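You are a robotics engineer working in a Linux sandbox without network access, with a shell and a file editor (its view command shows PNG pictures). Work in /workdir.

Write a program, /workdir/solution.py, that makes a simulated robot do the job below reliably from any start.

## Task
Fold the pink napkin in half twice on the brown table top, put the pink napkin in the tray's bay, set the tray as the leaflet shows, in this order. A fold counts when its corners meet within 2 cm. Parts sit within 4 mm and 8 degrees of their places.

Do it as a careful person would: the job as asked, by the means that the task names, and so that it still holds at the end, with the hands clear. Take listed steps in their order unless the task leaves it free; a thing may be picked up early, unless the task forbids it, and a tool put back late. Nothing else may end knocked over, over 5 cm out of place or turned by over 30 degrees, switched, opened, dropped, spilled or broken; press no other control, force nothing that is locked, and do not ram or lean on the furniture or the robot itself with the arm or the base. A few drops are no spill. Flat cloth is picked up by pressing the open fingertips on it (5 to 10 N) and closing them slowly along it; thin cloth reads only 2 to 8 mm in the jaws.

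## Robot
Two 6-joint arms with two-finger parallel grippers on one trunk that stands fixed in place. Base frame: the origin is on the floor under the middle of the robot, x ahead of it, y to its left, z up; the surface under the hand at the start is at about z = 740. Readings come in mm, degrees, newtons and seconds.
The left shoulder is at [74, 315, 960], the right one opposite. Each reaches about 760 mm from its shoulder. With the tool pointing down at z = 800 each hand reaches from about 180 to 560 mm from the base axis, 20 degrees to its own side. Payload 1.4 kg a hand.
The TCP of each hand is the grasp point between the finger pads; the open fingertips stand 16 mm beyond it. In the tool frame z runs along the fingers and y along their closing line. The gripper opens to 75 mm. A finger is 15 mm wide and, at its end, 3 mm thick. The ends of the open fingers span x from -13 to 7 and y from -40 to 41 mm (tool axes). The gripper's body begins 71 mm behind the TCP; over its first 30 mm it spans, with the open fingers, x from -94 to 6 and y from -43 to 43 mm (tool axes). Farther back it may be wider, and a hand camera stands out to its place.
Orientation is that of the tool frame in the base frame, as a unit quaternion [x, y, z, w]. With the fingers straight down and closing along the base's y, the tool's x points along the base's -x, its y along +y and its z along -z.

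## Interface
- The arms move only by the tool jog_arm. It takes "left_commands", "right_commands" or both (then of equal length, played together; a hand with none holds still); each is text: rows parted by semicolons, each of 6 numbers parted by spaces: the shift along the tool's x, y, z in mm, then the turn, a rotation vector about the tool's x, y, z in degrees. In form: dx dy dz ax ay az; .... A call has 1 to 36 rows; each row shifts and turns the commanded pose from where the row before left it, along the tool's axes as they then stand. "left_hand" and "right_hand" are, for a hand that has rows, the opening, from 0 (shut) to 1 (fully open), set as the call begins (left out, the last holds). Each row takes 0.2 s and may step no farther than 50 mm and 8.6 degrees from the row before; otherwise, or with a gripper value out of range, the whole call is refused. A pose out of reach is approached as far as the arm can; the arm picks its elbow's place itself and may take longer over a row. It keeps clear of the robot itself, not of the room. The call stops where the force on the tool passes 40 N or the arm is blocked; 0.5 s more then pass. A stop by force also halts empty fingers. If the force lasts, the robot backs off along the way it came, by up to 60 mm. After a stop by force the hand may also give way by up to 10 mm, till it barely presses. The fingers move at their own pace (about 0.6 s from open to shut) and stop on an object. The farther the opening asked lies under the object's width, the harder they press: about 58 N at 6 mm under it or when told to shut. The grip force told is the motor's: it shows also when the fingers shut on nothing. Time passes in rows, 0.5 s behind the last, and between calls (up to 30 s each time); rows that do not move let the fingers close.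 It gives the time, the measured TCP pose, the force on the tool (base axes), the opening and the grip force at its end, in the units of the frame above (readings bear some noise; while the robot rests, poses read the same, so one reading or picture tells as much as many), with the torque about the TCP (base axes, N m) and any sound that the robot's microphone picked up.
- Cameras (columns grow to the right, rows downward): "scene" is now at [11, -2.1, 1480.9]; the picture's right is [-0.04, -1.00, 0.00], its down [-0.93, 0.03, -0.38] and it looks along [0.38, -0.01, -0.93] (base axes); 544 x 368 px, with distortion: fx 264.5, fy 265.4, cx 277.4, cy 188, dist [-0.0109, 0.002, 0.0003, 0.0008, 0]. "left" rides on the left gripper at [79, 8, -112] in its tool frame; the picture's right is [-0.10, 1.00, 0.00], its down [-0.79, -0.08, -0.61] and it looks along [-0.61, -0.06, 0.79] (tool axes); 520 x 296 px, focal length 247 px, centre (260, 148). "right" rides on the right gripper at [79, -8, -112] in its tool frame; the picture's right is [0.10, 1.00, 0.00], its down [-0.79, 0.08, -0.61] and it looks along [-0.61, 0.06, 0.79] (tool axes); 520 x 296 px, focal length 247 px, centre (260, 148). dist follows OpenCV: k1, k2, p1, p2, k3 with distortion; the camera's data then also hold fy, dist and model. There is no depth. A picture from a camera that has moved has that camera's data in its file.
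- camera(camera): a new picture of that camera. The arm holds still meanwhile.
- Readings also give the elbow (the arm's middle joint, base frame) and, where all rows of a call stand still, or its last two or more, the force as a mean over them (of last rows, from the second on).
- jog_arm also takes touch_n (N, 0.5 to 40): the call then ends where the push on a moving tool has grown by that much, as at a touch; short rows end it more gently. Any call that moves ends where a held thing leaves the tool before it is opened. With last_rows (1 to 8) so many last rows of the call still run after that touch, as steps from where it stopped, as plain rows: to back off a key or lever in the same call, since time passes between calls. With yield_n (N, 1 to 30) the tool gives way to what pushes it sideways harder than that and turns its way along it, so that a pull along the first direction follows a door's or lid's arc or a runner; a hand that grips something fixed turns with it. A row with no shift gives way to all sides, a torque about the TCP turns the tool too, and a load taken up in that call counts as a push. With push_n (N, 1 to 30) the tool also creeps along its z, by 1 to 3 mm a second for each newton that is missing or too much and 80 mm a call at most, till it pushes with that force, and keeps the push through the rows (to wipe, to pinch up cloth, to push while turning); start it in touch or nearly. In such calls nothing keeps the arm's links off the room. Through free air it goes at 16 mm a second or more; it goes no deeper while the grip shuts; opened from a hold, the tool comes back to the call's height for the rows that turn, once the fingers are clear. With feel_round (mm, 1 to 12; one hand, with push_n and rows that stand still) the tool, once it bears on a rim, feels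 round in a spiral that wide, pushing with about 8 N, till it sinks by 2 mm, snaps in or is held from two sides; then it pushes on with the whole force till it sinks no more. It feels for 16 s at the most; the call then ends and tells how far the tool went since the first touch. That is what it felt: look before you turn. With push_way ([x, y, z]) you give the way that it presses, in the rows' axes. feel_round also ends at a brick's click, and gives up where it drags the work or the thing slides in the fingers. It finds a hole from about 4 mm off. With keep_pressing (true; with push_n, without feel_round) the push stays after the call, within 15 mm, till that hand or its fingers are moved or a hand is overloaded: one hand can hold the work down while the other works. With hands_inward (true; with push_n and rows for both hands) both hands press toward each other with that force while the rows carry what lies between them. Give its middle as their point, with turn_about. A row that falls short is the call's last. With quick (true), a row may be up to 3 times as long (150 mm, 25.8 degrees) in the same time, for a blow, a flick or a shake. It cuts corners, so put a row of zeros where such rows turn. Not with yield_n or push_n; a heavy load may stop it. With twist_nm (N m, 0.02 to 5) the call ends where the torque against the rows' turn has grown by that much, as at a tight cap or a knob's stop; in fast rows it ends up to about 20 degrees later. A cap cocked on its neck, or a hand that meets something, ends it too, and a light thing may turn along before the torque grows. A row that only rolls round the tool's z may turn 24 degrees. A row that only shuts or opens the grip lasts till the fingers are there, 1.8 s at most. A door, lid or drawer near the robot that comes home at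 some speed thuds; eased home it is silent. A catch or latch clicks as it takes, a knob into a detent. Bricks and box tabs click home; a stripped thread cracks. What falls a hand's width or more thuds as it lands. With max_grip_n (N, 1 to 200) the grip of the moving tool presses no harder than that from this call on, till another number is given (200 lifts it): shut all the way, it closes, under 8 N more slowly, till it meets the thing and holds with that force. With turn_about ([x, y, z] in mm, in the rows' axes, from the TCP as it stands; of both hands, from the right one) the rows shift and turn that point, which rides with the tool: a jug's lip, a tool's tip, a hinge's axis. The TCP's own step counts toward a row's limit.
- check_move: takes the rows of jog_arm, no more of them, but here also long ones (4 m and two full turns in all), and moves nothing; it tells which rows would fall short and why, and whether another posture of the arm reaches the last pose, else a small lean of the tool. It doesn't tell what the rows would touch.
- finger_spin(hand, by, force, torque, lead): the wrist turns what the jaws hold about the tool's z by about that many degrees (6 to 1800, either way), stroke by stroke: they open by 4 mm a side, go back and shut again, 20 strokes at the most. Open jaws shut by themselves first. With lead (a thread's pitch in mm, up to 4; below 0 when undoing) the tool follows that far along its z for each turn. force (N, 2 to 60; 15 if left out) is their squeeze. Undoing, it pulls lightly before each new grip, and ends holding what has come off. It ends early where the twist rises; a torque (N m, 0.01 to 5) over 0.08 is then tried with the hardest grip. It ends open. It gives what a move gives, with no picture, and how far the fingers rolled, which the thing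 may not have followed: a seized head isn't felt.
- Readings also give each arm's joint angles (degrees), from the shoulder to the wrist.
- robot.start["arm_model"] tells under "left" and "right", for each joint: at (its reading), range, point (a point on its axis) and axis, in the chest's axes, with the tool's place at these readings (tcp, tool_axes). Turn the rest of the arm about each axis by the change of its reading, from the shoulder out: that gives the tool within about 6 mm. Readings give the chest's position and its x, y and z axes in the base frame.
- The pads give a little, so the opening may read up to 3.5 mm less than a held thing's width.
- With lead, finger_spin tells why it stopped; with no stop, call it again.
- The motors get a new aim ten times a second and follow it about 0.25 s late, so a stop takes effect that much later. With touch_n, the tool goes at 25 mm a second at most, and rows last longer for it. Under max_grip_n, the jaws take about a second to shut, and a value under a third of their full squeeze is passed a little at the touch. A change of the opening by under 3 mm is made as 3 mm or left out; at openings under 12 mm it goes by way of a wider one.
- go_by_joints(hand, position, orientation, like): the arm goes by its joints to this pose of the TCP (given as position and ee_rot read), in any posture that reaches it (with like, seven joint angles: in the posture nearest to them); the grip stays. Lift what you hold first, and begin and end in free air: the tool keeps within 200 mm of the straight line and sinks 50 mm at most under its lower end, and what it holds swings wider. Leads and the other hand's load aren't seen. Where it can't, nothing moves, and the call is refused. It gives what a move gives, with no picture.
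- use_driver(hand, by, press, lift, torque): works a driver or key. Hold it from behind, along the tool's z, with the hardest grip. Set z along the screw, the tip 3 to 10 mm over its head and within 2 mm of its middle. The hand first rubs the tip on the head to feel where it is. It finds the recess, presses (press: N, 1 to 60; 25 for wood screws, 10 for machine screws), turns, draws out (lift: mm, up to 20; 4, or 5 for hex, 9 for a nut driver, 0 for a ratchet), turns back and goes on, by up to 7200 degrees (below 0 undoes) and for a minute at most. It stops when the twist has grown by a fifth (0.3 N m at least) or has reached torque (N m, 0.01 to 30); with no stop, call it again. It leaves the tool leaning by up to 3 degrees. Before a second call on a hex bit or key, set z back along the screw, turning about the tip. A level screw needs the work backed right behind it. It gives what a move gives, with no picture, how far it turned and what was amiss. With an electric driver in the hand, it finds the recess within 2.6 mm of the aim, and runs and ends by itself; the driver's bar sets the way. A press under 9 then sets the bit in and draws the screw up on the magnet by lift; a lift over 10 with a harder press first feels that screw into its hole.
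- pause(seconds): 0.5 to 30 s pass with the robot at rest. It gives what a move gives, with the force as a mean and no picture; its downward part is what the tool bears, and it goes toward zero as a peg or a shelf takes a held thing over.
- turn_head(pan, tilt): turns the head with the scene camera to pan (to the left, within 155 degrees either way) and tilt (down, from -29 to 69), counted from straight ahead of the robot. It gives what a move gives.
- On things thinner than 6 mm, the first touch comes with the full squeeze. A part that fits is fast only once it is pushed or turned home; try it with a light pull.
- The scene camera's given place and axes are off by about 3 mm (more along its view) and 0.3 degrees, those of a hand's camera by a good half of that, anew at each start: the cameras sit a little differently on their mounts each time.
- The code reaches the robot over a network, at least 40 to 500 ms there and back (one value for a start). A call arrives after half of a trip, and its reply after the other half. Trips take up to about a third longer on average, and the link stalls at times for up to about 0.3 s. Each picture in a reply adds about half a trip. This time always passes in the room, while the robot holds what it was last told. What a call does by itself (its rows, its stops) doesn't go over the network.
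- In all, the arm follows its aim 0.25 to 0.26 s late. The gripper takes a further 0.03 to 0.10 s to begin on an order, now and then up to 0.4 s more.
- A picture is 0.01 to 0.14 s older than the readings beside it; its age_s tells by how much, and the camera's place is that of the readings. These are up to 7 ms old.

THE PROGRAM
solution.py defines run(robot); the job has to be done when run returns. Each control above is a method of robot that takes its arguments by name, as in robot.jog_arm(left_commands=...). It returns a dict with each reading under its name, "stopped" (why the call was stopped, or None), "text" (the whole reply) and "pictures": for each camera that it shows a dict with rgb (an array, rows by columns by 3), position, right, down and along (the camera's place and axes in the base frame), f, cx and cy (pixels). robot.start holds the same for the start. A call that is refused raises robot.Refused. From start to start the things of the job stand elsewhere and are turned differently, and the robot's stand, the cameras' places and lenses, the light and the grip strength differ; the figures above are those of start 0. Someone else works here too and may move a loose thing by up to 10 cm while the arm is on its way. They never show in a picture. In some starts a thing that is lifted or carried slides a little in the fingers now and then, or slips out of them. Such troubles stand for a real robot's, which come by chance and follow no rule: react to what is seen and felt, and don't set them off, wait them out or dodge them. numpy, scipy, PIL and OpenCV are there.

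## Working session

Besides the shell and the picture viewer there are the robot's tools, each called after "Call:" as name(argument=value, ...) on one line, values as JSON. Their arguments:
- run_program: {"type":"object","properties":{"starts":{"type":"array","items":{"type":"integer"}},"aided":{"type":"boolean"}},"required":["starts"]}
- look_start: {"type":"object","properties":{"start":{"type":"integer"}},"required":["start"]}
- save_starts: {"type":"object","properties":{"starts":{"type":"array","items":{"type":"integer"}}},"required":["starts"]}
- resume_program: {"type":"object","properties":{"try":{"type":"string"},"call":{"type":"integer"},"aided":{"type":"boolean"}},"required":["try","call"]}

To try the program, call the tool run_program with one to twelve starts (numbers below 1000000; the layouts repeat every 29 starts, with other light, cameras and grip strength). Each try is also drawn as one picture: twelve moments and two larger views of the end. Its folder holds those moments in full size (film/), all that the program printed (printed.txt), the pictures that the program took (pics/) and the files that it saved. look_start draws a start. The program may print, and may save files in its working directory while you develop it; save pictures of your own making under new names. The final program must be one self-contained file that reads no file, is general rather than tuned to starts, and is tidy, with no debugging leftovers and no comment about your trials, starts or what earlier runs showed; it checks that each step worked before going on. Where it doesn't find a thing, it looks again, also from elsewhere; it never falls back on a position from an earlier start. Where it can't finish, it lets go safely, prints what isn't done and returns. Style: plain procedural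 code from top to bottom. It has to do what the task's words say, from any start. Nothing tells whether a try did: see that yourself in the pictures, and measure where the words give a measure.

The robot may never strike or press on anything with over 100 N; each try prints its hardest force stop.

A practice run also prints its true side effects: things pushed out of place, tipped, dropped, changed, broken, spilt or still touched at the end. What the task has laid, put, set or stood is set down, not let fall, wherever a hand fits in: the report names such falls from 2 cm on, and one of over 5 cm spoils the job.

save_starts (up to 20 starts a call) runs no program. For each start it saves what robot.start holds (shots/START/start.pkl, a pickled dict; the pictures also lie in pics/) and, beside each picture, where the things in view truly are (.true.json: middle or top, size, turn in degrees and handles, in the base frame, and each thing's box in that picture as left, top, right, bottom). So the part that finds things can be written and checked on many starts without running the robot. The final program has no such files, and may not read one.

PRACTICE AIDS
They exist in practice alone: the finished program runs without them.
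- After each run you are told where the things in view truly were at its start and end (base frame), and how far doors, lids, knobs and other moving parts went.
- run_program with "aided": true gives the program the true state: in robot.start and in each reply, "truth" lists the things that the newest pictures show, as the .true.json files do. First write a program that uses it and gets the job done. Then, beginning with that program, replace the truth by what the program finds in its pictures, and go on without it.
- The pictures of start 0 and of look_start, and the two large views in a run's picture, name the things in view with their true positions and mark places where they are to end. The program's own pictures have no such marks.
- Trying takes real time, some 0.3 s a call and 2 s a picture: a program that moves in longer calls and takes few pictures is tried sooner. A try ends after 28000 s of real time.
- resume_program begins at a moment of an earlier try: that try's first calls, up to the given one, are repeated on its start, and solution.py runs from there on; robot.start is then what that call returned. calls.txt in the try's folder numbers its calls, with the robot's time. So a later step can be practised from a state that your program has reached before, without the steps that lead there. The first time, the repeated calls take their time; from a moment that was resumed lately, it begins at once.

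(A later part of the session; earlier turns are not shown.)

```bash
cd /workdir/dev; cat src/20_plan.py src/30_vision.py
```

```text
# ---------------------------------------------------------------- shapes and free space

# The round things as (height, radius) from the foot up.
PROFILE = {
    'flute': [(0, 19), (20, 19), (65, 22.5), (85, 22.5), (118, 20.5)],
    'sleeve': [(0, 30.3), (44, 30.3)],
    'bottle': [(0, 26), (100, 26), (135, 13), (170, 11.5), (184, 13)],
    'vase': [(0, 16), (50, 16), (72, 8), (84, 9)],
    'rose': [(0, 2.7), (94, 2.7), (108, 17), (116, 15)],
    'block': [(0, 39), (43, 39)],
}
# A finger's sections as (z, least x, thickness) in the tool frame.
FINGER = np.array([(16, -9, 3), (4, -17, 4.5), (-8, -27, 7), (-20, -40, 11), (-32, -55, 16),
                   (-44, -74, 22), (-56, -88, 24), (-68, -88, 24)], float)
# In the tray's frame, whose origin lies on the table under its middle.
TRAY_HALF, TRAY_WALL, TRAY_FLOOR = np.array([140.0, 132.0]), 20.0, 8.0
RAIL_FRONT, RAIL_TOP = 63.7, 28.0
HOLE_X = 101.9
HOLES = {'left flute': (102.0, 19.7), 'sleeve': (32.0, 30.7), 'vase': (-39.05, 16.73),
         'right flute': (-102.0, 19.7)}


def height_of(kind):
    return PROFILE[kind][-1][0]


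def radius_at(kind, height):
    return np.interp(height, *np.transpose(PROFILE[kind]))


def finger_points(width, side):
    return np.array([(x, side * (width / 2 + out), z) for z, least, thick in FINGER
                     for x in np.linspace(least, 6, int((6 - least) / 16) + 2)
                     for out in (0, thick)])


def hand_balls(width):
    """The gripper with its camera as balls (x, y, z, radius) in the tool frame."""
    balls = [(*point, 0) for side in (1, -1) for point in finger_points(width, side)]
    balls += [(x, y, -76, 14) for x in (-80, -56, -32, -8) for y in (-32, -11, 11, 32)]
    balls += [(-44, 0, z, 34) for z in (-105, -135)] + [(-44, 0, -166, 45)]
    balls += [(x, 0, -132, 9) for x in (0, 20, 40, 60)]
    balls += [(x, y, z, 11) for x, z in ((77, -127), (94, -114), (98, -120), (82, -133))
              for y in (-20, 0, 20)]
    return np.array(balls, float)


def load_balls(load):
    """What the hand holds as balls in the tool frame."""
    heights = np.linspace(0, height_of(load.kind), int(height_of(load.kind) / 20) + 2)
    points = [radius_at(load.kind, z) * level(angle) + z * UP
              for z in heights for angle in range(0, 360, 36)]
    return np.c_[carried(load.pose, np.array(points)), np.zeros(len(points))]


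def gap_to_thing(thing, points):
    local = (points - place_of(thing.pose)) @ thing.pose[:3, :3]
    along = local[..., 2]
    radius = np.maximum(radius_at(thing.kind, along - 3), radius_at(thing.kind, along + 3))
    aside = np.hypot(local[..., 0], local[..., 1]) - radius
    beyond = np.maximum(-along, along - height_of(thing.kind))
    return np.where((aside > 0) & (beyond > 0), np.hypot(aside, beyond), np.maximum(aside, beyond))


def gap_to_box(pose, low, high, points):
    local = (points - place_of(pose)) @ pose[:3, :3]
    return np.maximum(low - local, local - high).max(-1)


def gap_to_fittings(points):
    """Distance to the robot's base plate, the leaflet and the tray."""
    gaps = [gap_to_box(np.eye(4), [-200, -430, 850], [160, 430, 872], points),
            gap_to_box(WORLD.leaflet @ turn(Y, 36), [0, -215, -20], [200, 215, 335], points),
            gap_to_box(WORLD.tray, [*-TRAY_HALF, -9], [*TRAY_HALF, TRAY_WALL], points),
            gap_to_box(WORLD.tray, [RAIL_FRONT, -TRAY_HALF[1], -9], [*TRAY_HALF, RAIL_TOP], points)]
    return np.min(gaps, 0)


def body_points(hand, poses, width, load=None):
    """Middles and radii of the balls that make up hand, load and forearm at each pose."""
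    balls = hand_balls(width)
    if load is not None:
        balls = np.vstack([balls, load_balls(load)])
    elbow, wrist, knuckle, _ = map(place_of, chain(hand, joints_for(hand, poses)))
    forearm = [(wrist + knuckle) / 2] + [wrist + (elbow - wrist) * k for k in (0, 0.2, 0.4, 0.7)]
    points = np.concatenate([carried(poses, balls[:, :3]), np.stack(forearm, -2)], -2)
    return points, np.r_[balls[:, 3], np.full(len(forearm), 45)]


def clearance(hand, poses, width=JAWS, load=None, but=(), table=0.0, fittings=0.0):
    """Room around the arm at each pose. The table and the fittings count as that much farther."""
    points, radii = body_points(hand, poses, width, load)
    gaps = [points[..., 2] - TABLE + table, gap_to_fittings(points) + fittings]
    gaps += [gap_to_thing(thing, points) for thing in WORLD.things
             if not any(thing is other for other in but)]
    room = (np.min(gaps, 0) - radii).min(-1)
    return np.where(leeway(hand, poses) > 2, room, -99)


def route(hand, goal, room):
    """The shortest way, keeping low with a load, that leaves this much room."""
    arm, start = ARM[hand], tool(hand)
    ends = place_of(np.array([start, goal]))
    end_room = clearance(hand, np.array([start, goal]), arm.width, arm.load, table=12)
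    rng = np.random.default_rng(len(WORLD.things))
    ways = [(0, [start, goal])]
    for spread in rng.uniform(0, 1, 1500):
        top = ends[:, 2].min() + rng.uniform(0, 300) * spread ** 0.5
        way = [start]
        for share, pose in zip((0, 0.5, 1), (start, line(start, goal, count=2)[0], goal)):
            point = place_of(pose) + rng.normal(0, (130 if share == 0.5 else 35) * spread, 3)
            point[2] = max(top, place_of(pose)[2])
            if arm.load is None and share != 0.5:
                pose = pose @ turn(Y, rng.normal(0, 25 * spread)) @ turn(Z, rng.normal(0, 25 * spread))
            way.append(shift(point - place_of(pose)) @ pose)
        way.append(goal)
        length = norm(np.diff(place_of(np.array(way)), axis=0), axis=1).sum()
        ways.append((length + 150 * spread + (4 * (top - ends[:, 2].min()) if arm.load else 0), way))
    for _, way in sorted(ways, key=lambda entry: entry[0]):
        if leeway(hand, np.array(way[1:])).min() < 2:
            continue
        path = lines(way, 16)
        from_ends = norm(place_of(path)[:, None] - ends, axis=-1)
        need = np.minimum(room, (np.maximum(end_room, -8) - 2 + 0.12 * from_ends).min(1))
        if all((clearance(hand, path[k::4], arm.width, arm.load, table=12) >= need[k::4]).all()
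               for k in range(min(4, len(path)))):
            return way
    return None


def travel(hand, goal, within=None, rooms=(25, 15, 8), **options):
    """Go to a pose around all that stands on the table."""
    for room in rooms:
        way = route(hand, goal, room)
        if way:
            if not follow({hand: lines(way, 20 if ARM[hand].load else 32)}, **options):
                return False
            if within:
                settle({hand: goal}, within)
            return True
    return False


def parking_pose(hand):
    return tool_pose([230, 480 * SIDE[hand], 1020], 45 * SIDE[hand], 20)


def park(hand):
    """Take the hand up and out of the head camera's view."""
    if norm(place_of(tool(hand) - parking_pose(hand))) > 30:
        if not travel(hand, parking_pose(hand)):
            raise GiveUp('the %s hand finds no way up from the table' % hand)
        renew_aim(hand)


def rise_from_start():
    """Before anything is known: straight up, then aside, high above the table."""
    ways = {}
    for hand in SIDE:
        start = tool(hand)
        high = tool_pose([*place_of(start)[:2], 1025], bearing(hand, place_of(start)) / 2, 20)
        ways[hand] = lines([start, high, parking_pose(hand)])
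    follow(ways, left_hand=1.0, right_hand=1.0)
    for hand in SIDE:
        renew_aim(hand)


# ---------------------------------------------------------------- pictures

def camera_pose(view, errors):
    return true_pose(view.camera, view.joints, errors) @ shift(errors[9:]) @ view.mount


def project(view, points, pose=None):
    local = carried(inv(view.pose if pose is None else pose), points.reshape(-1, 3))
    flat = local[:, :2] / np.maximum(local[:, 2:], 1)
    flat = flat * (1 + view.bulge * np.minimum((flat ** 2).sum(1, keepdims=True), 3))
    return (flat * view.focal + view.centre).reshape(points.shape[:-1] + (2,))


def on_plane(view, pixels, height, pose=None):
    """Where the rays of these pixels meet a level plane."""
    pose = view.pose if pose is None else pose
    flat = (pixels - view.centre) / view.focal
    flat = flat / (1 + view.bulge * (flat ** 2).sum(-1, keepdims=True))
    rays = flat @ pose[:3, :2].T + pose[:3, 2]
    return place_of(pose) + rays * (height - pose[2, 3]) / np.minimum(rays[..., 2:], -0.02)


def sample(image, pixels, outside=0.0):
    grid = pixels.reshape(-1, pixels.shape[-2], 2).astype(np.float32)
    values = cv2.remap(image.astype(np.float32), grid, None, cv2.INTER_LINEAR,
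                       borderMode=cv2.BORDER_CONSTANT, borderValue=(outside,) * 4)
    return values.reshape(pixels.shape[:-1] + image.shape[2:])


def covered(view, point_sets, grow=0):
    """The mask of the convex hulls of these point sets."""
    mask = np.zeros(view.rgb.shape[:2], np.uint8)
    for points in point_sets:
        pixels = np.clip(project(view, points), -3000, 3000).round().astype(np.int32)
        cv2.fillConvexPoly(mask, cv2.convexHull(pixels), 1)
    return cv2.dilate(mask, np.ones((2 * grow + 1,) * 2, np.uint8)) > 0


def look(camera):
    """A picture with its camera's true pose and a mask of what the own fingers hide."""
    raw = WORLD.robot.camera(camera=camera)['pictures'][camera]
    pose = shift(raw['position'])
    pose[:3, :3] = np.transpose([raw['right'], raw['down'], raw['along']])
    view = Record(camera=camera, rgb=np.asarray(raw['rgb'], np.float32), pose=pose,
                  focal=np.array([raw['f'], raw.get('fy', raw['f'])]),
                  centre=np.array([raw['cx'], raw['cy']]), bulge=raw.get('dist', [0])[0])
    view.hidden = np.zeros(view.rgb.shape[:2], bool)
    if camera in ARM:
        arm = ARM[camera]
        view.joints, view.mount = arm.joints, inv(chain(camera, arm.joints)[-1]) @ pose
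        view.pose = camera_pose(view, arm.errors)
        fingers = [finger_points(arm.width, side) for side in (1, -1)]
        pieces = [points[abs(points[:, 2] - z) < 7] for points in fingers for z in FINGER[1:, 0] + 6]
        pieces.append(np.array(list(product((-88, 8), (-50, 50), (-62, -90)))))
        view.hidden = covered(view, [carried(tool(camera), points) for points in pieces], 7)
    return view


def find_edges(view, image, pixels, normals, reach, blocked=None):
    """Along each normal, where the image rises most steeply, and by how much a pixel."""
    steps = np.arange(-reach - 0.5, reach + 0.51, 0.25)
    spots = pixels[:, None] + steps[:, None] * normals[:, None]
    values = sample(image, spots)
    slopes = values[:, 4:] - values[:, :-4]
    best = slopes.argmax(1)
    good = sample(view.hidden if blocked is None else blocked, spots, 1.0).max(1) == 0
    good &= (best > 0) & (best < slopes.shape[1] - 1)
    return pixels + steps[2:-2][best, None] * normals, slopes.max(1) * good


def tints(view, blur=0.8):
    """Log ratios of red to green and of blue to green, and the log brightness."""
    logs = np.log(cv2.GaussianBlur(view.rgb, (0, 0), blur) + 4)
    return np.dstack([logs[..., 0] - logs[..., 1], logs[..., 2] - logs[..., 1], logs.mean(-1)])


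# ---------------------------------------------------------------- the napkin's outline

def napkin_mask(view):
    red, blue, _ = np.moveaxis(tints(view), -1, 0)
    pink = (red + blue > 0.11) & (blue > -0.1) & (red > 0.1) & (red < 0.6) & ~view.hidden
    pink = cv2.morphologyEx(pink.astype(np.uint8), cv2.MORPH_OPEN, np.ones((3, 3)))
    count, labels, stats, _ = cv2.connectedComponentsWithStats(pink, connectivity=4)
    sizes = stats[1:, cv2.CC_STAT_AREA]
    return np.isin(labels, 1 + np.flatnonzero(sizes > max(150, 0.08 * sizes.max(initial=0))))


def napkin_edge(view):
    """Pixels along the napkin's outline, in order."""
    mask = napkin_mask(view)
    contours = cv2.findContours(mask.astype(np.uint8), cv2.RETR_EXTERNAL, cv2.CHAIN_APPROX_NONE)[0]
    if not contours:
        return np.zeros((0, 2))
    pixels = np.vstack(contours)[:, 0].astype(float)
    rise = np.gradient(cv2.GaussianBlur(mask.astype(np.float32), (0, 0), 2))
    inward = unit(sample(np.dstack(rise[::-1]), pixels))
    image = cv2.GaussianBlur(view.rgb[..., 0] + view.rgb[..., 2], (0, 0), 0.7)
    pixels, steep = find_edges(view, image, pixels, inward, 3)
    return pixels[steep > 0.35 * np.percentile(steep, 80) + 3]


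# ---------------------------------------------------------------- calibration

def outline_field(outline):
    """A function that gives the signed distance of points from a closed outline."""
    middle = outline.mean(0)[:2]
    mask = np.zeros((1400, 1400), np.uint8)
    cv2.fillPoly(mask, [((outline[:, :2] - middle) * 32 + 700 * 16).round().astype(np.int32)], 1, shift=4)
    field = cv2.distanceTransform(1 - mask, cv2.DIST_L2, 0) - cv2.distanceTransform(mask, cv2.DIST_L2, 0)
    field = cv2.GaussianBlur(field.astype(float) / 2, (0, 0), 4)
    return lambda points: map_coordinates(
        field, ((points[:, :2] - middle) * 2 + 700).T[::-1], order=1, mode='nearest')


def fit_errors(hand, views, outline):
    """Fit the arm's errors so that its views of the napkin agree with the head camera's.

    The head camera's outline is coarse, so it may swell as a whole and at each of some knots.
    """
    field, middle, knots = outline_field(outline), outline.mean(0), np.arange(0, 360, 12)
    spread = np.r_[np.full(6, 3.0), 6, 6, 4, np.full(3, 1.7), 2.0, np.full(len(knots), 0.8)]

    def misses(guess):
        gaps = []
        for view in views:
            points = on_plane(view, view.edge, TABLE + 1.5, camera_pose(view, guess[:12]))
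            swell = guess[12] + np.interp(heading(points - middle), knots, guess[13:], period=360)
            sharpness = 100 * (view.pose[2, 3] - TABLE) / ((points - place_of(view.pose)) ** 2).sum(1)
            gaps.append((field(points) - swell) * sharpness)
        return np.r_[np.concatenate(gaps), 0.4 * guess / spread]

    guess = np.zeros(len(spread))
    for scale in (10, 3, 1, 0.3):
        guess = least_squares(lambda g: soften(misses(g), scale, len(spread)), guess,
                              x_scale=spread, ftol=1e-3, max_nfev=25).x
    return guess[:12], 3 * np.median(abs(misses(guess)[:-len(spread)]))


def soften(misses, scale, priors=0):
    """Residuals whose squares give a Cauchy loss; the last ones, the priors, stay as they are."""
    soft = np.sign(misses) * scale * np.sqrt(np.log1p((misses / scale) ** 2))
    return np.where(np.arange(len(misses)) < len(misses) - priors, soft, misses)


def peek(hand, target, yaw=0, pitch=5, roll=0, distance=360, room=45):
    """A picture that has the target between the fingertips, from about this side."""
    tries = np.array(list(product((0, -20, 20, -45, 45), (0, 10, 20, 30, 45, -10), (0, 50, 100, 160, -40))))
    back = CAMERA + (distance + tries[:, 2:]) * unit(np.array([-0.52, 0, 0.85]))
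    poses = tool_pose(target, bearing(hand, target) + yaw + tries[:, 0], pitch + tries[:, 1], roll) @ shift(-back)
    cost = abs(tries) @ [1, 1, 0.2]
    usable = (clearance(hand, poses) > room) & (leeway(hand, poses) > 7)
    for pose in poses[usable][cost[usable].argsort()][:3]:
        if travel(hand, pose, rooms=(room, 0.7 * room)):
            return look(hand)
    return None


def calibrate(hand, outline):
    """Find the arm's errors from pictures of the flat napkin."""
    middle, views = (outline.max(0) + outline.min(0)) / 2, []
    for side in ((0, 5, 0), (45, 25, 0), (0, 35, 0), (-45, 25, 0), (0, 15, -60), (0, -15, 0), (0, 15, 60)):
        view = peek(hand, middle, *side)
        if view:
            view.edge = napkin_edge(view)[::3]
            views += [view] * (len(view.edge) > 40)
    if len(views) < 4:
        return False
    ARM[hand].errors, miss = fit_errors(hand, views, outline)
    dbg('cal', hand, len(views), ARM[hand].errors, 'miss %.2f' % miss)  # DEV
    return miss < 1.5
```

```bash
cd /workdir/dev; cat src/34_find.py src/40_napkin.py x3.py devwrap.py off.py
```

```text
# ---------------------------------------------------------------- table, leaflet and tray

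def cells(low, high, size):
    """The middles of a grid on the table, indexed by x and y."""
    x, y = np.meshgrid(*(np.arange(a, b + 0.01, size) for a, b in zip(low, high)), indexing='ij')
    return np.dstack([x, y, np.full_like(x, TABLE)])


def match_shape(view, image, height, shape, yaws):
    """The level pose at which the image is highest within a shape and lowest around it."""
    grid, patch = cells((100, -750), (1060, 750), 4), cells((-280, -280), (280, 280), 4)
    photo = sample(image, project(view, grid + height * UP), float(np.median(image)))
    found = []
    for yaw in yaws:
        inside, outside = shape(*np.moveaxis(carried(turn(Z, -yaw), patch)[..., :2], -1, 0))
        score = cv2.filter2D(photo, -1, inside / inside.sum() - outside / outside.sum())
        score = score[40:-40, 40:-100]
        found.append((score.max(), yaw, grid[40:-40, 40:-100].reshape(-1, 3)[score.argmax()]))
    score, yaw, point = max(found, key=lambda entry: entry[0])
    return shift(point) @ turn(Z, yaw), score


def leaflet_shape(x, y):
    """The white foot of the leaflet, whose frame lies in the middle of its front edge."""
    inside = (x > 0) & (x < 70) & (abs(y) < 205) & ((x < 20) | (abs(y) > 170))
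    return inside, ((x < 0) & (x > -20) & (abs(y) < 210)) | ((x > 0) & (x < 70) & (abs(abs(y) - 255) < 25))


def tray_shape(x, y):
    beyond = np.maximum(abs(x) - TRAY_HALF[0], abs(y) - TRAY_HALF[1])
    hole = np.any([np.hypot(x - HOLE_X, y - at) < radius for at, radius in HOLES.values()], 0)
    return (beyond < 0) & ((beyond > -30) | (x > RAIL_FRONT)) & ~hole, ((beyond > 8) & (beyond < 32)) | hole


def rail_edges():
    """Points on the edges of the rail's top in the tray's frame, and the way into the wood."""
    around, across, along = level(np.arange(0, 360, 7.5)), np.linspace(-125, 125, 50), np.linspace(70, 135, 16)
    edges = [([HOLE_X, at, 0] + radius * around, around) for at, radius in HOLES.values()]
    edges += [(np.c_[0 * across + x, across, 0 * across], [way, 0, 0])
              for x, way in ((RAIL_FRONT, 1), (TRAY_HALF[0], -1))]
    edges += [(np.c_[along, 0 * along + side * TRAY_HALF[1], 0 * along], [0, -side, 0]) for side in (1, -1)]
    return (np.vstack([points for points, _ in edges]) + RAIL_TOP * UP,
            np.vstack([np.broadcast_to(way, points.shape) for points, way in edges]))


def picture_normals(view, points, ways, tangents):
    """Unit vectors in the picture across an edge, toward the side that ways points to."""
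    pixels = project(view, points)
    across = unit(project(view, points + 0.3 * tangents) - pixels)[..., ::-1] * [1, -1]
    return across * np.sign((across * (project(view, points + 0.3 * ways) - pixels)).sum(-1, keepdims=True))


def fit_tray(view, pose, blocked=None):
    """Refine the tray's pose by the edges of its rail. Also gives how many edge points agree."""
    points, ways = rail_edges()
    image = cv2.GaussianBlur(100 * np.log(view.rgb[..., :2].mean(-1) + 10), (0, 0), 0.7)
    spread, change = np.array([8, 8, 3, 0.7, 0.7, 3]), np.zeros(6)
    pivot = shift([HOLE_X, 0, RAIL_TOP])
    scale = view.focal[0] / norm(place_of(pose @ pivot) - place_of(view.pose))

    def moved(step):
        return pose @ pivot @ step_pose(step) @ inv(pivot)

    for reach in np.maximum(np.array([10, 7, 4, 2.5, 1.5]) * scale, 1.5):
        now = moved(change)
        spots, inward = carried(now, points), ways @ now[:3, :3].T
        normals = picture_normals(view, spots, inward, np.cross(inward, UP))
        found, steep = find_edges(view, image, project(view, spots), normals, reach, blocked)
        good = steep > 2.5

        def misses(step):
            return ((project(view, carried(moved(step), points)) - found) * normals).sum(1)[good]

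        change = least_squares(lambda step: soften(np.r_[misses(step), step / spread], reach / 5, 6), change).x
    return moved(change), int((abs(misses(change)) < 0.6).sum())


def levelled(pose):
    return shift([*place_of(pose)[:2], TABLE]) @ turn(Z, heading(pose[:3, 0]))


def find_fittings(view):
    """Table, leaflet and tray in a picture of the head camera."""
    red, blue, bright = np.moveaxis(tints(view), -1, 0)
    grid = cells((150, -400), (450, 400), 4)
    warmth = np.median(np.minimum(sample(red, project(view, grid)), 0.25), 1)
    WORLD.table_front = grid[2 + (warmth[4:] - warmth[:-4]).argmax(), 0, 0]
    WORLD.leaflet, white = match_shape(view, bright - 2 * abs(red), 0, leaflet_shape, range(-24, 25, 3))
    yellow = np.maximum(red / 2 - blue, np.median((red / 2 - blue)[80:180, 140:400]))
    tray, oak = match_shape(view, yellow + 0.1 * bright, 24, tray_shape, range(-24, 25, 3))
    tray, agree = fit_tray(view, tray)
    WORLD.tray = levelled(tray)
    dbg('fittings', WORLD.table_front, 'leaf', pose_step(WORLD.leaflet)[[0, 1, 5]], '%.2f' % white, 'tray', pose_step(WORLD.tray)[[0, 1, 5]], '%.2f' % oak, agree)  # DEV
    return agree > 100


# ---------------------------------------------------------------- the napkin

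def napkin_outline(view, height=TABLE + 2):
    return on_plane(view, napkin_edge(view), height)


def corners_of(outline):
    """Near left, near right, far right and far left corner of a roughly square outline."""
    yaw = (cv2.minAreaRect(outline[:, :2].astype(np.float32))[2] + 45) % 90 - 45
    return outline[(outline @ level(yaw + np.array([135, -135, -45, 45])).T).argmax(0)]


def tip_pose(point, yaw, pitch, roll=0.0):
    """The tool pose whose fingertips touch down at this point."""
    pose = tool_pose(point, yaw, pitch, roll)
    lean = (UP @ pose[..., :3, :3])[..., :1]
    return pose @ shift(-np.array([-1.5, 0, 16]) + np.clip(lean / 0.1, -1, 1) * [7.5, 0, 0])


def press_down(hand, force, rows, **options):
    """Press straight down with this force. The commanded pose sinks by what that takes."""
    arm, before = ARM[hand], tool(hand)
    way = (-UP @ arm.aim[:3, :3]).round(4).tolist()
    reply = jog({hand: np.zeros((rows, 6))}, push_n=force, push_way=way, **options)
    arm.aim = raised(arm.aim, tool(hand)[2, 3] - before[2, 3])
    return reply


def pinch(hand, pose, opening, force=7):
    """Pinch up the cloth under this pose and lift it a little."""
    arm = ARM[hand]
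    open_to(hand, opening)
    if not travel(hand, raised(pose, 25)):
        return False
    glide(hand, raised(pose, 6), pace=10, within=1.5)
    press_down(hand, force, 10)
    dbg('pressed', pose_step(inv(pose) @ tool(hand)), arm.force)  # DEV
    for _ in range(4):
        press_down(hand, force, 12, **{hand + '_hand': 0.0})
        if arm.squeeze > 20:
            break
    dbg('closed', pose_step(inv(pose) @ tool(hand)), arm.width, arm.squeeze)  # DEV
    arm.aim = raised(arm.aim, -force / 0.7)
    follow({hand: line(tool(hand), raised(pose, 10), 4)}, free=False)
    renew_aim(hand)
    dbg('lifted', pose_step(inv(pose) @ tool(hand)), arm.width, arm.squeeze)  # DEV
    return 0.6 < arm.width < 12


def arc(start, end, height, bulge, count=26):
    """Poses from start to end along half an ellipse."""
    angle = np.linspace(0, np.pi, count + 1)[1:]
    share = (1 - np.cos(angle)) / 2
    poses = start @ step_pose(np.outer(share, pose_step(inv(start) @ end)))
    return shift(np.outer(np.sin(angle), height * UP + bulge)) @ poses

def press(hands,force,rows,**o):
    before={h:tool(h) for h in hands}
    r=jog({h:np.zeros((rows,6)) for h in hands},push_n=force,**o)
    for h in hands: ARM[h].aim=raised(ARM[h].aim,tool(h)[2,3]-before[h][2,3])
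def pinch2(G,w,force=7):
    for h,g in G.items():
        open_to(h,w);dbg(h,'clear',clearance(h,g[None],w,table=30),leeway(h,g))
        if not travel(h,raised(g,25)): raise GiveUp('no way')
    follow({h:line(tool(h),raised(g,7),10) for h,g in G.items()});settle({h:raised(g,7) for h,g in G.items()},1.5)
    press(G,force,10)
    for h,g in G.items(): dbg('pressed',pose_step(inv(g)@tool(h)),ARM[h].force)
    for _ in range(3):
        before=[ARM[h].width for h in G]
        press(G,force,14,**{h+'_hand':0.0 for h in G})
        dbg('closing',[(ARM[h].width,ARM[h].squeeze) for h in G])
        if all(ARM[h].squeeze>15 and ARM[h].width<12 for h in G): break
    for h,g in G.items(): dbg('closed',pose_step(inv(g)@tool(h)));ARM[h].aim=raised(ARM[h].aim,-force/0.7)
    follow({h:line(tool(h),raised(g,20),count=6) for h,g in G.items()},free=False)
    for h in G: renew_aim(h)
    for h in G: look(h)
    dbg('lifted',[(ARM[h].width,ARM[h].squeeze) for h in G]);nap()
    return all(ARM[h].width>.6 for h in G)
def leaning(pose,toward,angle):
    "body leans toward a level direction, about the fingertips"
    tip=carried(pose,np.array([[0,0,16.]]))[0]
    return shift(tip)@step_pose(np.r_[0,0,0,np.cross(UP,toward)*angle])@shift(-tip)@pose
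def lay(ends,toward,hang,tilt,w,extra=35):
    "ends: upright poses with the tips on the table at the end of the lay"
    tops={h:leaning(shift((hang+15)*UP-(hang+extra)*toward)@e,toward,25) for h,e in ends.items()}
    ups={h:raised(tool(h),TABLE+hang+25-tool(h)[2,3]) for h in ends}
    ups={h:leaning(u,-level(bearing(h,place_of(u))) if len(ends)==1 else toward,20) for h,u in ups.items()}
    lows={h:leaning(raised(e,6),toward,tilt) for h,e in ends.items()}
    P={h:np.concatenate([line(tool(h),ups[h],count=14),line(ups[h],tops[h],count=12)]) for h in ends}
    Q={h:line(tops[h],lows[h],count=24) for h in ends}
    for h in ends: dbg(h,'clear',clearance(h,P[h],3,table=30).min(),clearance(h,Q[h],3,table=30).min(),leeway(h,P[h]).min(),leeway(h,Q[h]).min())
    follow(P);look('scene');nap('hang')
    for h in SIDE: look(h)
    follow(Q);look('scene');nap('laid')
    for h in SIDE: look(h)
    jog({h:np.zeros((3,6)) for h in ends},**{h+'_hand':18/JAWS for h in ends})
    follow({h:np.concatenate([line(tool(h),raised(lows[h],5)@shift([0,0,-45]),count=8),[raised(lows[h],25)@shift([0,0,-50])]]) for h in ends})
    for h in ends: look(h)
    for h in ends: park(h)
def gaps():
    T=nap();d=norm(T[:,None,:2]-T[None,:,:2],axis=-1);dbg('GAPS',d[np.triu_indices(4,1)].round())
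def seen():
    C=corners_of(napkin_outline(look('scene')));fwd=unit(C[2]+C[3]-C[0]-C[1]);lft=unit(C[0]+C[3]-C[1]-C[2])
    dbg('seen',C[:,:2].round().tolist());C[:,2]=TABLE+1;return C,fwd,lft
def body(robot):
    prologue(robot)
    w={2:45,23:60,19:75,11:36}[layout()]
    C,fwd,lft=seen();nap('start');mid=C.mean(0)
    G={h:tip_pose(mid+s*125*lft,heading(fwd)-90*s,0) for h,s in SIDE.items()}
    if not pinch2(G,w): return
    xf=max(WORLD.table_front+40,345)+w/2
    lay({h:tip_pose([xf,mid[1]+s*125,TABLE],-90*s,0) for h,s in SIDE.items()},np.array([-1.,0,0]),162-w/2,45,w)
    C,fwd,lft=seen();gaps();checkpoint('fold1');mid=C.mean(0)+UP
    h='right'
    p=[p for p in range(0,31,5) if leeway(h,tip_pose(mid,heading(lft)-90,p))>5][0];dbg('pitch',p)
    peek('left',mid+40*UP,0,20,0,360,30)
    if not pinch2({h:tip_pose(mid,heading(lft)-90,p)},w): return
    lay({h:tip_pose([mid[0],mid[1]-70,TABLE],0,p)},np.array([0,-1.,0]),162-w/2,45,w)
    peek('left',mid,0,5,0,300,30);park('left')
    C,fwd,lft=seen();gaps();checkpoint('fold2')

# ================= DEV
import pickle, time, copy, traceback
np.set_printoptions(precision=1,suppress=True,linewidth=170)
LOG=[];TRUTH={}
class Proxy:
    def __init__(s,r):
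        s.r=r;s.start=r.start;s.Refused=r.Refused;s.n=0;s.note('start',{},dict(r.start))
    def note(s,name,kw,r):
        r={k:v for k,v in r.items()}
        if 'clock' in r: s.last=r
        for t in r.get('truth') or []:
            k=t['name'].split()[-1];c=t.get('centre',t.get('top'))
            if k=='flute':
                ks=[q for q in ('flute','flute2') if q in TRUTH]
                d=[norm(np.subtract(TRUTH[q]['centre'],c)) for q in ks]
                k=ks[int(np.argmin(d))] if d and (min(d)<60 or len(d)==2) else ('flute2' if d else 'flute')
            TRUTH[k]=t
        LOG.append((name,kw,r,copy.deepcopy(ARM)))
    def __getattr__(s,name):
        def f(**kw):
            s.n+=1
            try: r=getattr(s.r,name)(**kw)
            except s.Refused as e:
                LOG.append((name,kw,{'refused':str(e)},None));dbg('REFUSED',name,str(e)[:150]);raise
            s.note(name,kw,r)
            if r.get('stopped'): dbg('STOPPED',r['stopped'],{k:v for k,v in kw.items() if 'comm' not in k})
            return r
        return f
DBG=[]
def dbg(*a):
    DBG.append('#%d t%.0f '%(WORLD.robot.n,WORLD.robot.last['clock'])+' '.join(('%.1f'%x if isinstance(x,float) else str(x)) for x in a))
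def checkpoint(tag):
    w={k:v for k,v in vars(WORLD).items() if k!='robot'}
    pickle.dump((WORLD.robot.n,ARM,w,TRUTH),open('ck_%s.pkl'%tag,'wb'));dbg('CHECKPOINT',tag)
def truth_world():
    WORLD.things=[]
    for k,t in TRUTH.items():
        kind=k.rstrip('2');c=np.array(t.get('centre',t.get('top')))
        if kind in PROFILE:
            WORLD.things.append(Record(kind=kind,pose=shift(c)@turn(Z,t['yaw'])@turn(Y,t['tilt'])@shift([0,0,-height_of(kind)/2])))
        if kind=='tray': WORLD.tray=shift([*c[:2],TABLE])@turn(Z,t['yaw']+90)
        if kind=='leaflet': WORLD.leaflet=shift([*c[:2],TABLE])@turn(Z,t['yaw']+90)@shift([-96,0,0])
_run=globals().get('run')
def run(robot):
    WORLD.robot=Proxy(robot)
    try: (globals().get('body') or _run)(WORLD.robot)
    except Exception: print(traceback.format_exc()[-900:])
    finally:
        pickle.dump(LOG,open('log.pkl','wb'));open('dbg.txt','w').write('\n'.join(DBG)+'\n')
LAYOUT={(603,378):0,(278,215):1,(583,229):2,(562,297):3,(503,307):4,(424,164):5,(528,261):6,(493,328):7,(749,272):8,(621,155):9,(356,279):10,(326,409):11,(502,239):12,(342,347):13,(661,153):14,(300,249):15,(758,259):16,(437,183):17,(525,255):18,(363,192):19,(657,259):20,(432,391):21,(733,363):22,(296,235):23,(618,318):24,(591,390):25,(444,197):26,(335,436):27,(672,304):28}
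def layout():
    c=TRUTH['bottle']['centre'][:2];return LAYOUT[min(LAYOUT,key=lambda k:norm(np.subtract(k,c)))]
def nap(tag=''):
    t=TRUTH['napkin'];c=np.array(t['own_corners']);dbg(tag,'NAP',c.astype(int).tolist(),'top',t['top_z'],'open',t['lies_open']);return c
def prologue(robot,survey=True):
    start_arms(robot.start)
    rise_from_start()
    take_readings(robot.turn_head(pan=0,tilt=60))
    v=look('scene');truth_world();find_fittings(v)
    outline=on_plane(v,napkin_edge(v),TABLE+1.5)
    calibrate('left',outline)
    ty=WORLD.tray[1,3];tx=WORLD.tray[0,3]
    for tg,p in (([tx-80,ty+680,780],-10),([tx+170,ty+680,780],0)):
        if survey: peek('left',np.array(tg),0,p,0,400)
    park('left')
    calibrate('right',outline)
    park('right')
    checkpoint('cal')
import sys; sys.path.insert(0,'/workdir/dev')
import lib as L, numpy as np, pickle, cv2, json, copy, time
from lib import *
from mont import mont
from lg import shot, get
np.set_printoptions(precision=1,suppress=True,linewidth=170)
L.dbg=lambda *a: print(*[('%.1f'%x if isinstance(x,float) else x) for x in a])
class One:
    def __init__(s,r): s.r=r
    def camera(s,camera): return s.r
def load(run): return pickle.load(open(f'/workdir/runs/{run}/log.pkl','rb'))
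def views(run,cam=None):
    o=[]
    for i,(name,kw,r,arm) in enumerate(load(run)):
        if name=='camera' and (cam is None or kw['camera']==cam):
            ARM.update(arm);WORLD.robot=One(r);v=look(kw['camera']);v.n=i;v.truth=r.get('truth');v.arm=arm;o.append(v)
    return o
def shotview(s,cam='scene'):
    d,th=shot(s);start_arms(d);WORLD.robot=One(d);return look(cam),th
def bgr(v,k=1): return cv2.resize(v.rgb[...,::-1].astype(np.uint8),None,fx=k,fy=k,interpolation=cv2.INTER_CUBIC)
def dots(im,px,k=1,c=(0,255,0),r=1):
    for p in np.reshape(px,(-1,2)):
        if abs(p).max()<5000: cv2.circle(im,tuple(((p+.5)*k-.5).round().astype(int).tolist()),r,c,-1)
    return im
```

```bash
cd /workdir/runs; for r in 014_start2 014_start23 014_start48 014_start11; do echo $r; cat $r/dbg.txt | tail -22; ls $r/pics | tail -8; done; cat ../dev/mont.py; ls 014_start2 014_start2/film
```

```text
014_start2
#5 t7 fittings 186.0 leaf [760. -90.  -9.] 0.63 tray [ 450.3 -372.8   -0.1] 0.19 307
#19 t34 cal left 7 [-0.3 -0.3  1.3 -0.4  0.4  1.7  1.5  2.   0.9 -5.2 -0.1  2.3] miss 0.42
#39 t74 cal right 7 [ 0.4 -0.8  2.   2.9  0.3  0.2 20.2  0.6 -0.7 -4.1  0.8  3. ] miss 0.38
#41 t83 CHECKPOINT cal
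#42 t83 seen [[294.0, 122.0], [297.0, -201.0], [618.0, -199.0], [613.0, 118.0]]
#42 t83 start NAP [[290, 119, 741], [295, -205, 741], [618, -205, 742], [613, 117, 741]] top 742.0 open 1.0
#43 t84 left clear [2.] 36.4
#45 t95 right clear [31.] 49.8
#53 t110 pressed [-0.4  0.9  2.  -0.  -0.1  0.2] [-0.4 -1.   6.2]
#53 t110 pressed [-1.1 -3.3  0.9  1.1 -0.4 -0.1] [-0.9  0.2  4.4]
#54 t114 closing [(1.7, 60.2), (0.0, 44.6)]
#54 t114 closed [-0.4  1.2  2.4 -0.1 -0.2  0.2]
#54 t114 closed [-0.1 -1.8  1.7  0.5 -0.3 -0. ]
#59 t118 lifted [(1.7, 60.5), (0.0, 44.1)]
#59 t118  NAP [[310, 124, 741], [307, -200, 741], [626, -188, 742], [584, 132, 741]] top 767.0 open 1.0
049_right.json
049_right.png
053_scene.json
053_scene.png
073_left.json
073_left.png
074_right.json
074_right.png
014_start23
#5 t7 fittings 210.0 leaf [ 680. -130.    3.] 0.76 tray [ 402.3 -429.8   -0.4] 0.18 302
#19 t39 cal left 7 [ -0.5   0.4  -1.   -0.8  -0.6  -1.8 -10.1  -4.   -1.6  -3.3   2.1   0.4] miss 0.44
#39 t84 cal right 7 [ 0.  -1.1  2.5  1.5  0.2  3.2 15.2 -7.5  1.3 -1.3 -2.8 -0.4] miss 0.47
#41 t94 CHECKPOINT cal
#42 t94 seen [[262.0, 66.0], [261.0, -252.0], [580.0, -264.0], [586.0, 55.0]]
#42 t94 start NAP [[260, 74, 741], [258, -250, 741], [581, -259, 742], [584, 65, 741]] top 742.0 open 1.0
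#43 t95 left clear [31.] 32.0
#45 t105 right clear [31.] 46.9
#54 t121 pressed [-3.5  0.5  0.4 -0.4 -0.4  0.3] [0.1 1.2 5.2]
#54 t121 pressed [-1.9 -3.  -0.7  0.8 -0.2  0.1] [-1.5 -0.3  5.2]
#55 t129 closing [(0.6, 1.1), (1.7, 60.2)]
#56 t132 closing [(0.6, 1.1), (1.7, 59.8)]
#57 t136 closing [(0.6, 0.9), (1.7, 60.4)]
#57 t136 closed [-4.  -0.3  1.1 -0.4 -0.2  0.4]
#57 t136 closed [-2.  -7.1 -0.1  1.6  0.1  0.3]
#62 t140 lifted [(0.6, 0.0), (1.7, 59.9)]
#62 t140  NAP [[289, 71, 741], [289, -252, 741], [566, -271, 742], [601, 49, 741]] top 764.0 open 1.0
050_right.json
050_right.png
054_scene.json
054_scene.png
078_left.json
078_left.png
079_right.json
079_right.png
014_start48
#5 t7 fittings 214.0 leaf [ 700. -238.    0.] 0.76 tray [ 404.5 -424.3   -0.2] 0.18 299
#19 t38 cal left 7 [-0.6  0.8  0.6  1.7 -0.4 -4.7 13.5 -3.1  2.2 -2.9  1.5  2.5] miss 0.55
#39 t85 cal right 7 [-0.  -1.   1.9  1.6 -0.2 -0.9 19.7  2.4 -2.5 -3.2  1.9  2.2] miss 0.40
#41 t93 CHECKPOINT cal
#42 t93 seen [[244.0, 62.0], [236.0, -259.0], [557.0, -268.0], [566.0, 44.0]]
#42 t93 start NAP [[238, 63, 741], [229, -260, 741], [551, -275, 742], [561, 47, 741]] top 743.0 open 1.0
#43 t95 left clear [31.] 41.3
#45 t105 right clear [31.] 50.4
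#50 t118 pressed [-4.2  4.3  2.3 -1.  -0.8 -0.2] [-0.3  0.6  4.5]
#50 t118 pressed [ 0.2 -0.6  2.3  0.2  0.7  0.2] [-1.5  0.3  8.8]
#51 t123 closing [(0.0, 37.2), (2.2, 48.4)]
#51 t123 closed [-4.5  5.   3.8 -1.6 -0.5 -0.2]
#51 t123 closed [ 1.  -0.4  2.3  0.3  1.1  0.2]
#56 t127 lifted [(0.0, 37.5), (2.2, 48.4)]
#56 t127  NAP [[275, 58, 741], [272, -266, 741], [508, -293, 746], [592, 8, 741]] top 774.0 open 0.9
050_right.json
050_right.png
054_scene.json
054_scene.png
071_left.json
071_left.png
072_right.json
072_right.png
014_start11
#5 t8 fittings 266.0 leaf [736. -74.   6.] 0.66 tray [ 401.6 -273.6   -0.1] 0.16 286
#19 t34 cal left 7 [ -0.9  -0.4   1.2  -5.4  -1.1   4.6 -18.5   4.1   3.5  -7.    1.4   2.4] miss 0.42
#39 t74 cal right 7 [-0.5  0.5  0.8 -1.9 -1.1 -0.9 -2.6  0.2  2.6 -6.  -2.5  1.2] miss 0.40
#41 t82 CHECKPOINT cal
#42 t82 seen [[263.0, 226.0], [260.0, -97.0], [550.0, -106.0], [586.0, 215.0]]
#42 t82 start NAP [[260, 224, 741], [258, -100, 741], [581, -109, 742], [584, 215, 741]] top 742.0 open 1.0
#43 t84 left clear [20.6] 42.8
#45 t94 right clear [31.] 40.0
#52 t107 pressed [-1.   2.4  1.3 -0.4 -0.  -0.2] [-0.8  0.   6.5]
#52 t107 pressed [-0.8 -0.9  3.9  0.1 -0.   0.2] [0.2 0.1 6.7]
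#53 t111 closing [(1.7, 39.0), (0.0, 40.7)]
#53 t111 closed [-0.4  3.5  1.1 -0.7 -0.2 -0.3]
#53 t111 closed [ 0.1 -0.   4.5 -0.1  0.3  0.1]
#58 t115 lifted [(1.7, 39.2), (0.0, 40.3)]
#58 t115  NAP [[286, 231, 741], [268, -93, 741], [589, -93, 742], [562, 230, 741]] top 769.0 open 1.0
050_right.json
050_right.png
054_scene.json
054_scene.png
073_left.json
073_left.png
074_right.json
074_right.png
import sys, cv2, numpy as np
def mont(files, cols, out, scale=1.0, crop=None):
    ims=[]
    for f in files:
        im=cv2.imread(f) if isinstance(f,str) else f
        if crop: im=im[crop[1]:crop[3],crop[0]:crop[2]]
        im=cv2.resize(im,None,fx=scale,fy=scale,interpolation=cv2.INTER_CUBIC)
        ims.append(im)
    h=max(i.shape[0] for i in ims); w=max(i.shape[1] for i in ims)
    rows=(len(ims)+cols-1)//cols
    M=np.zeros((rows*h,cols*w,3),np.uint8)
    for k,im in enumerate(ims):
        M[k//cols*h:k//cols*h+im.shape[0],k%cols*w:k%cols*w+im.shape[1]]=im
    cv2.imwrite(out,M)
if __name__=='__main__':
    mont(sys.argv[4:],int(sys.argv[2]),sys.argv[1],float(sys.argv[3]))
014_start2:
calls.txt
ck_cal.pkl
dbg.txt
film
film.png
log.pkl
pics
printed.txt
solution.py

014_start2/film:
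00_0s.png
01_7s.png
02_13s.png
03_27s.png
04_42s.png
05_48s.png
06_62s.png
07_70s.png
08_83s.png
09_101s.png
10_107s.png
11_118s.png
```

```bash
cd /workdir/dev; R=../runs; python3 mont.py m.png 2 1.5 $R/014_start2/pics/073_left.png $R/014_start2/pics/074_right.png $R/014_start23/pics/078_left.png $R/014_start23/pics/079_right.png $R/014_start48/pics/071_left.png $R/014_start48/pics/072_right.png $R/014_start11/pics/073_left.png $R/014_start11/pics/074_right.png
```

```text
(no output)
```

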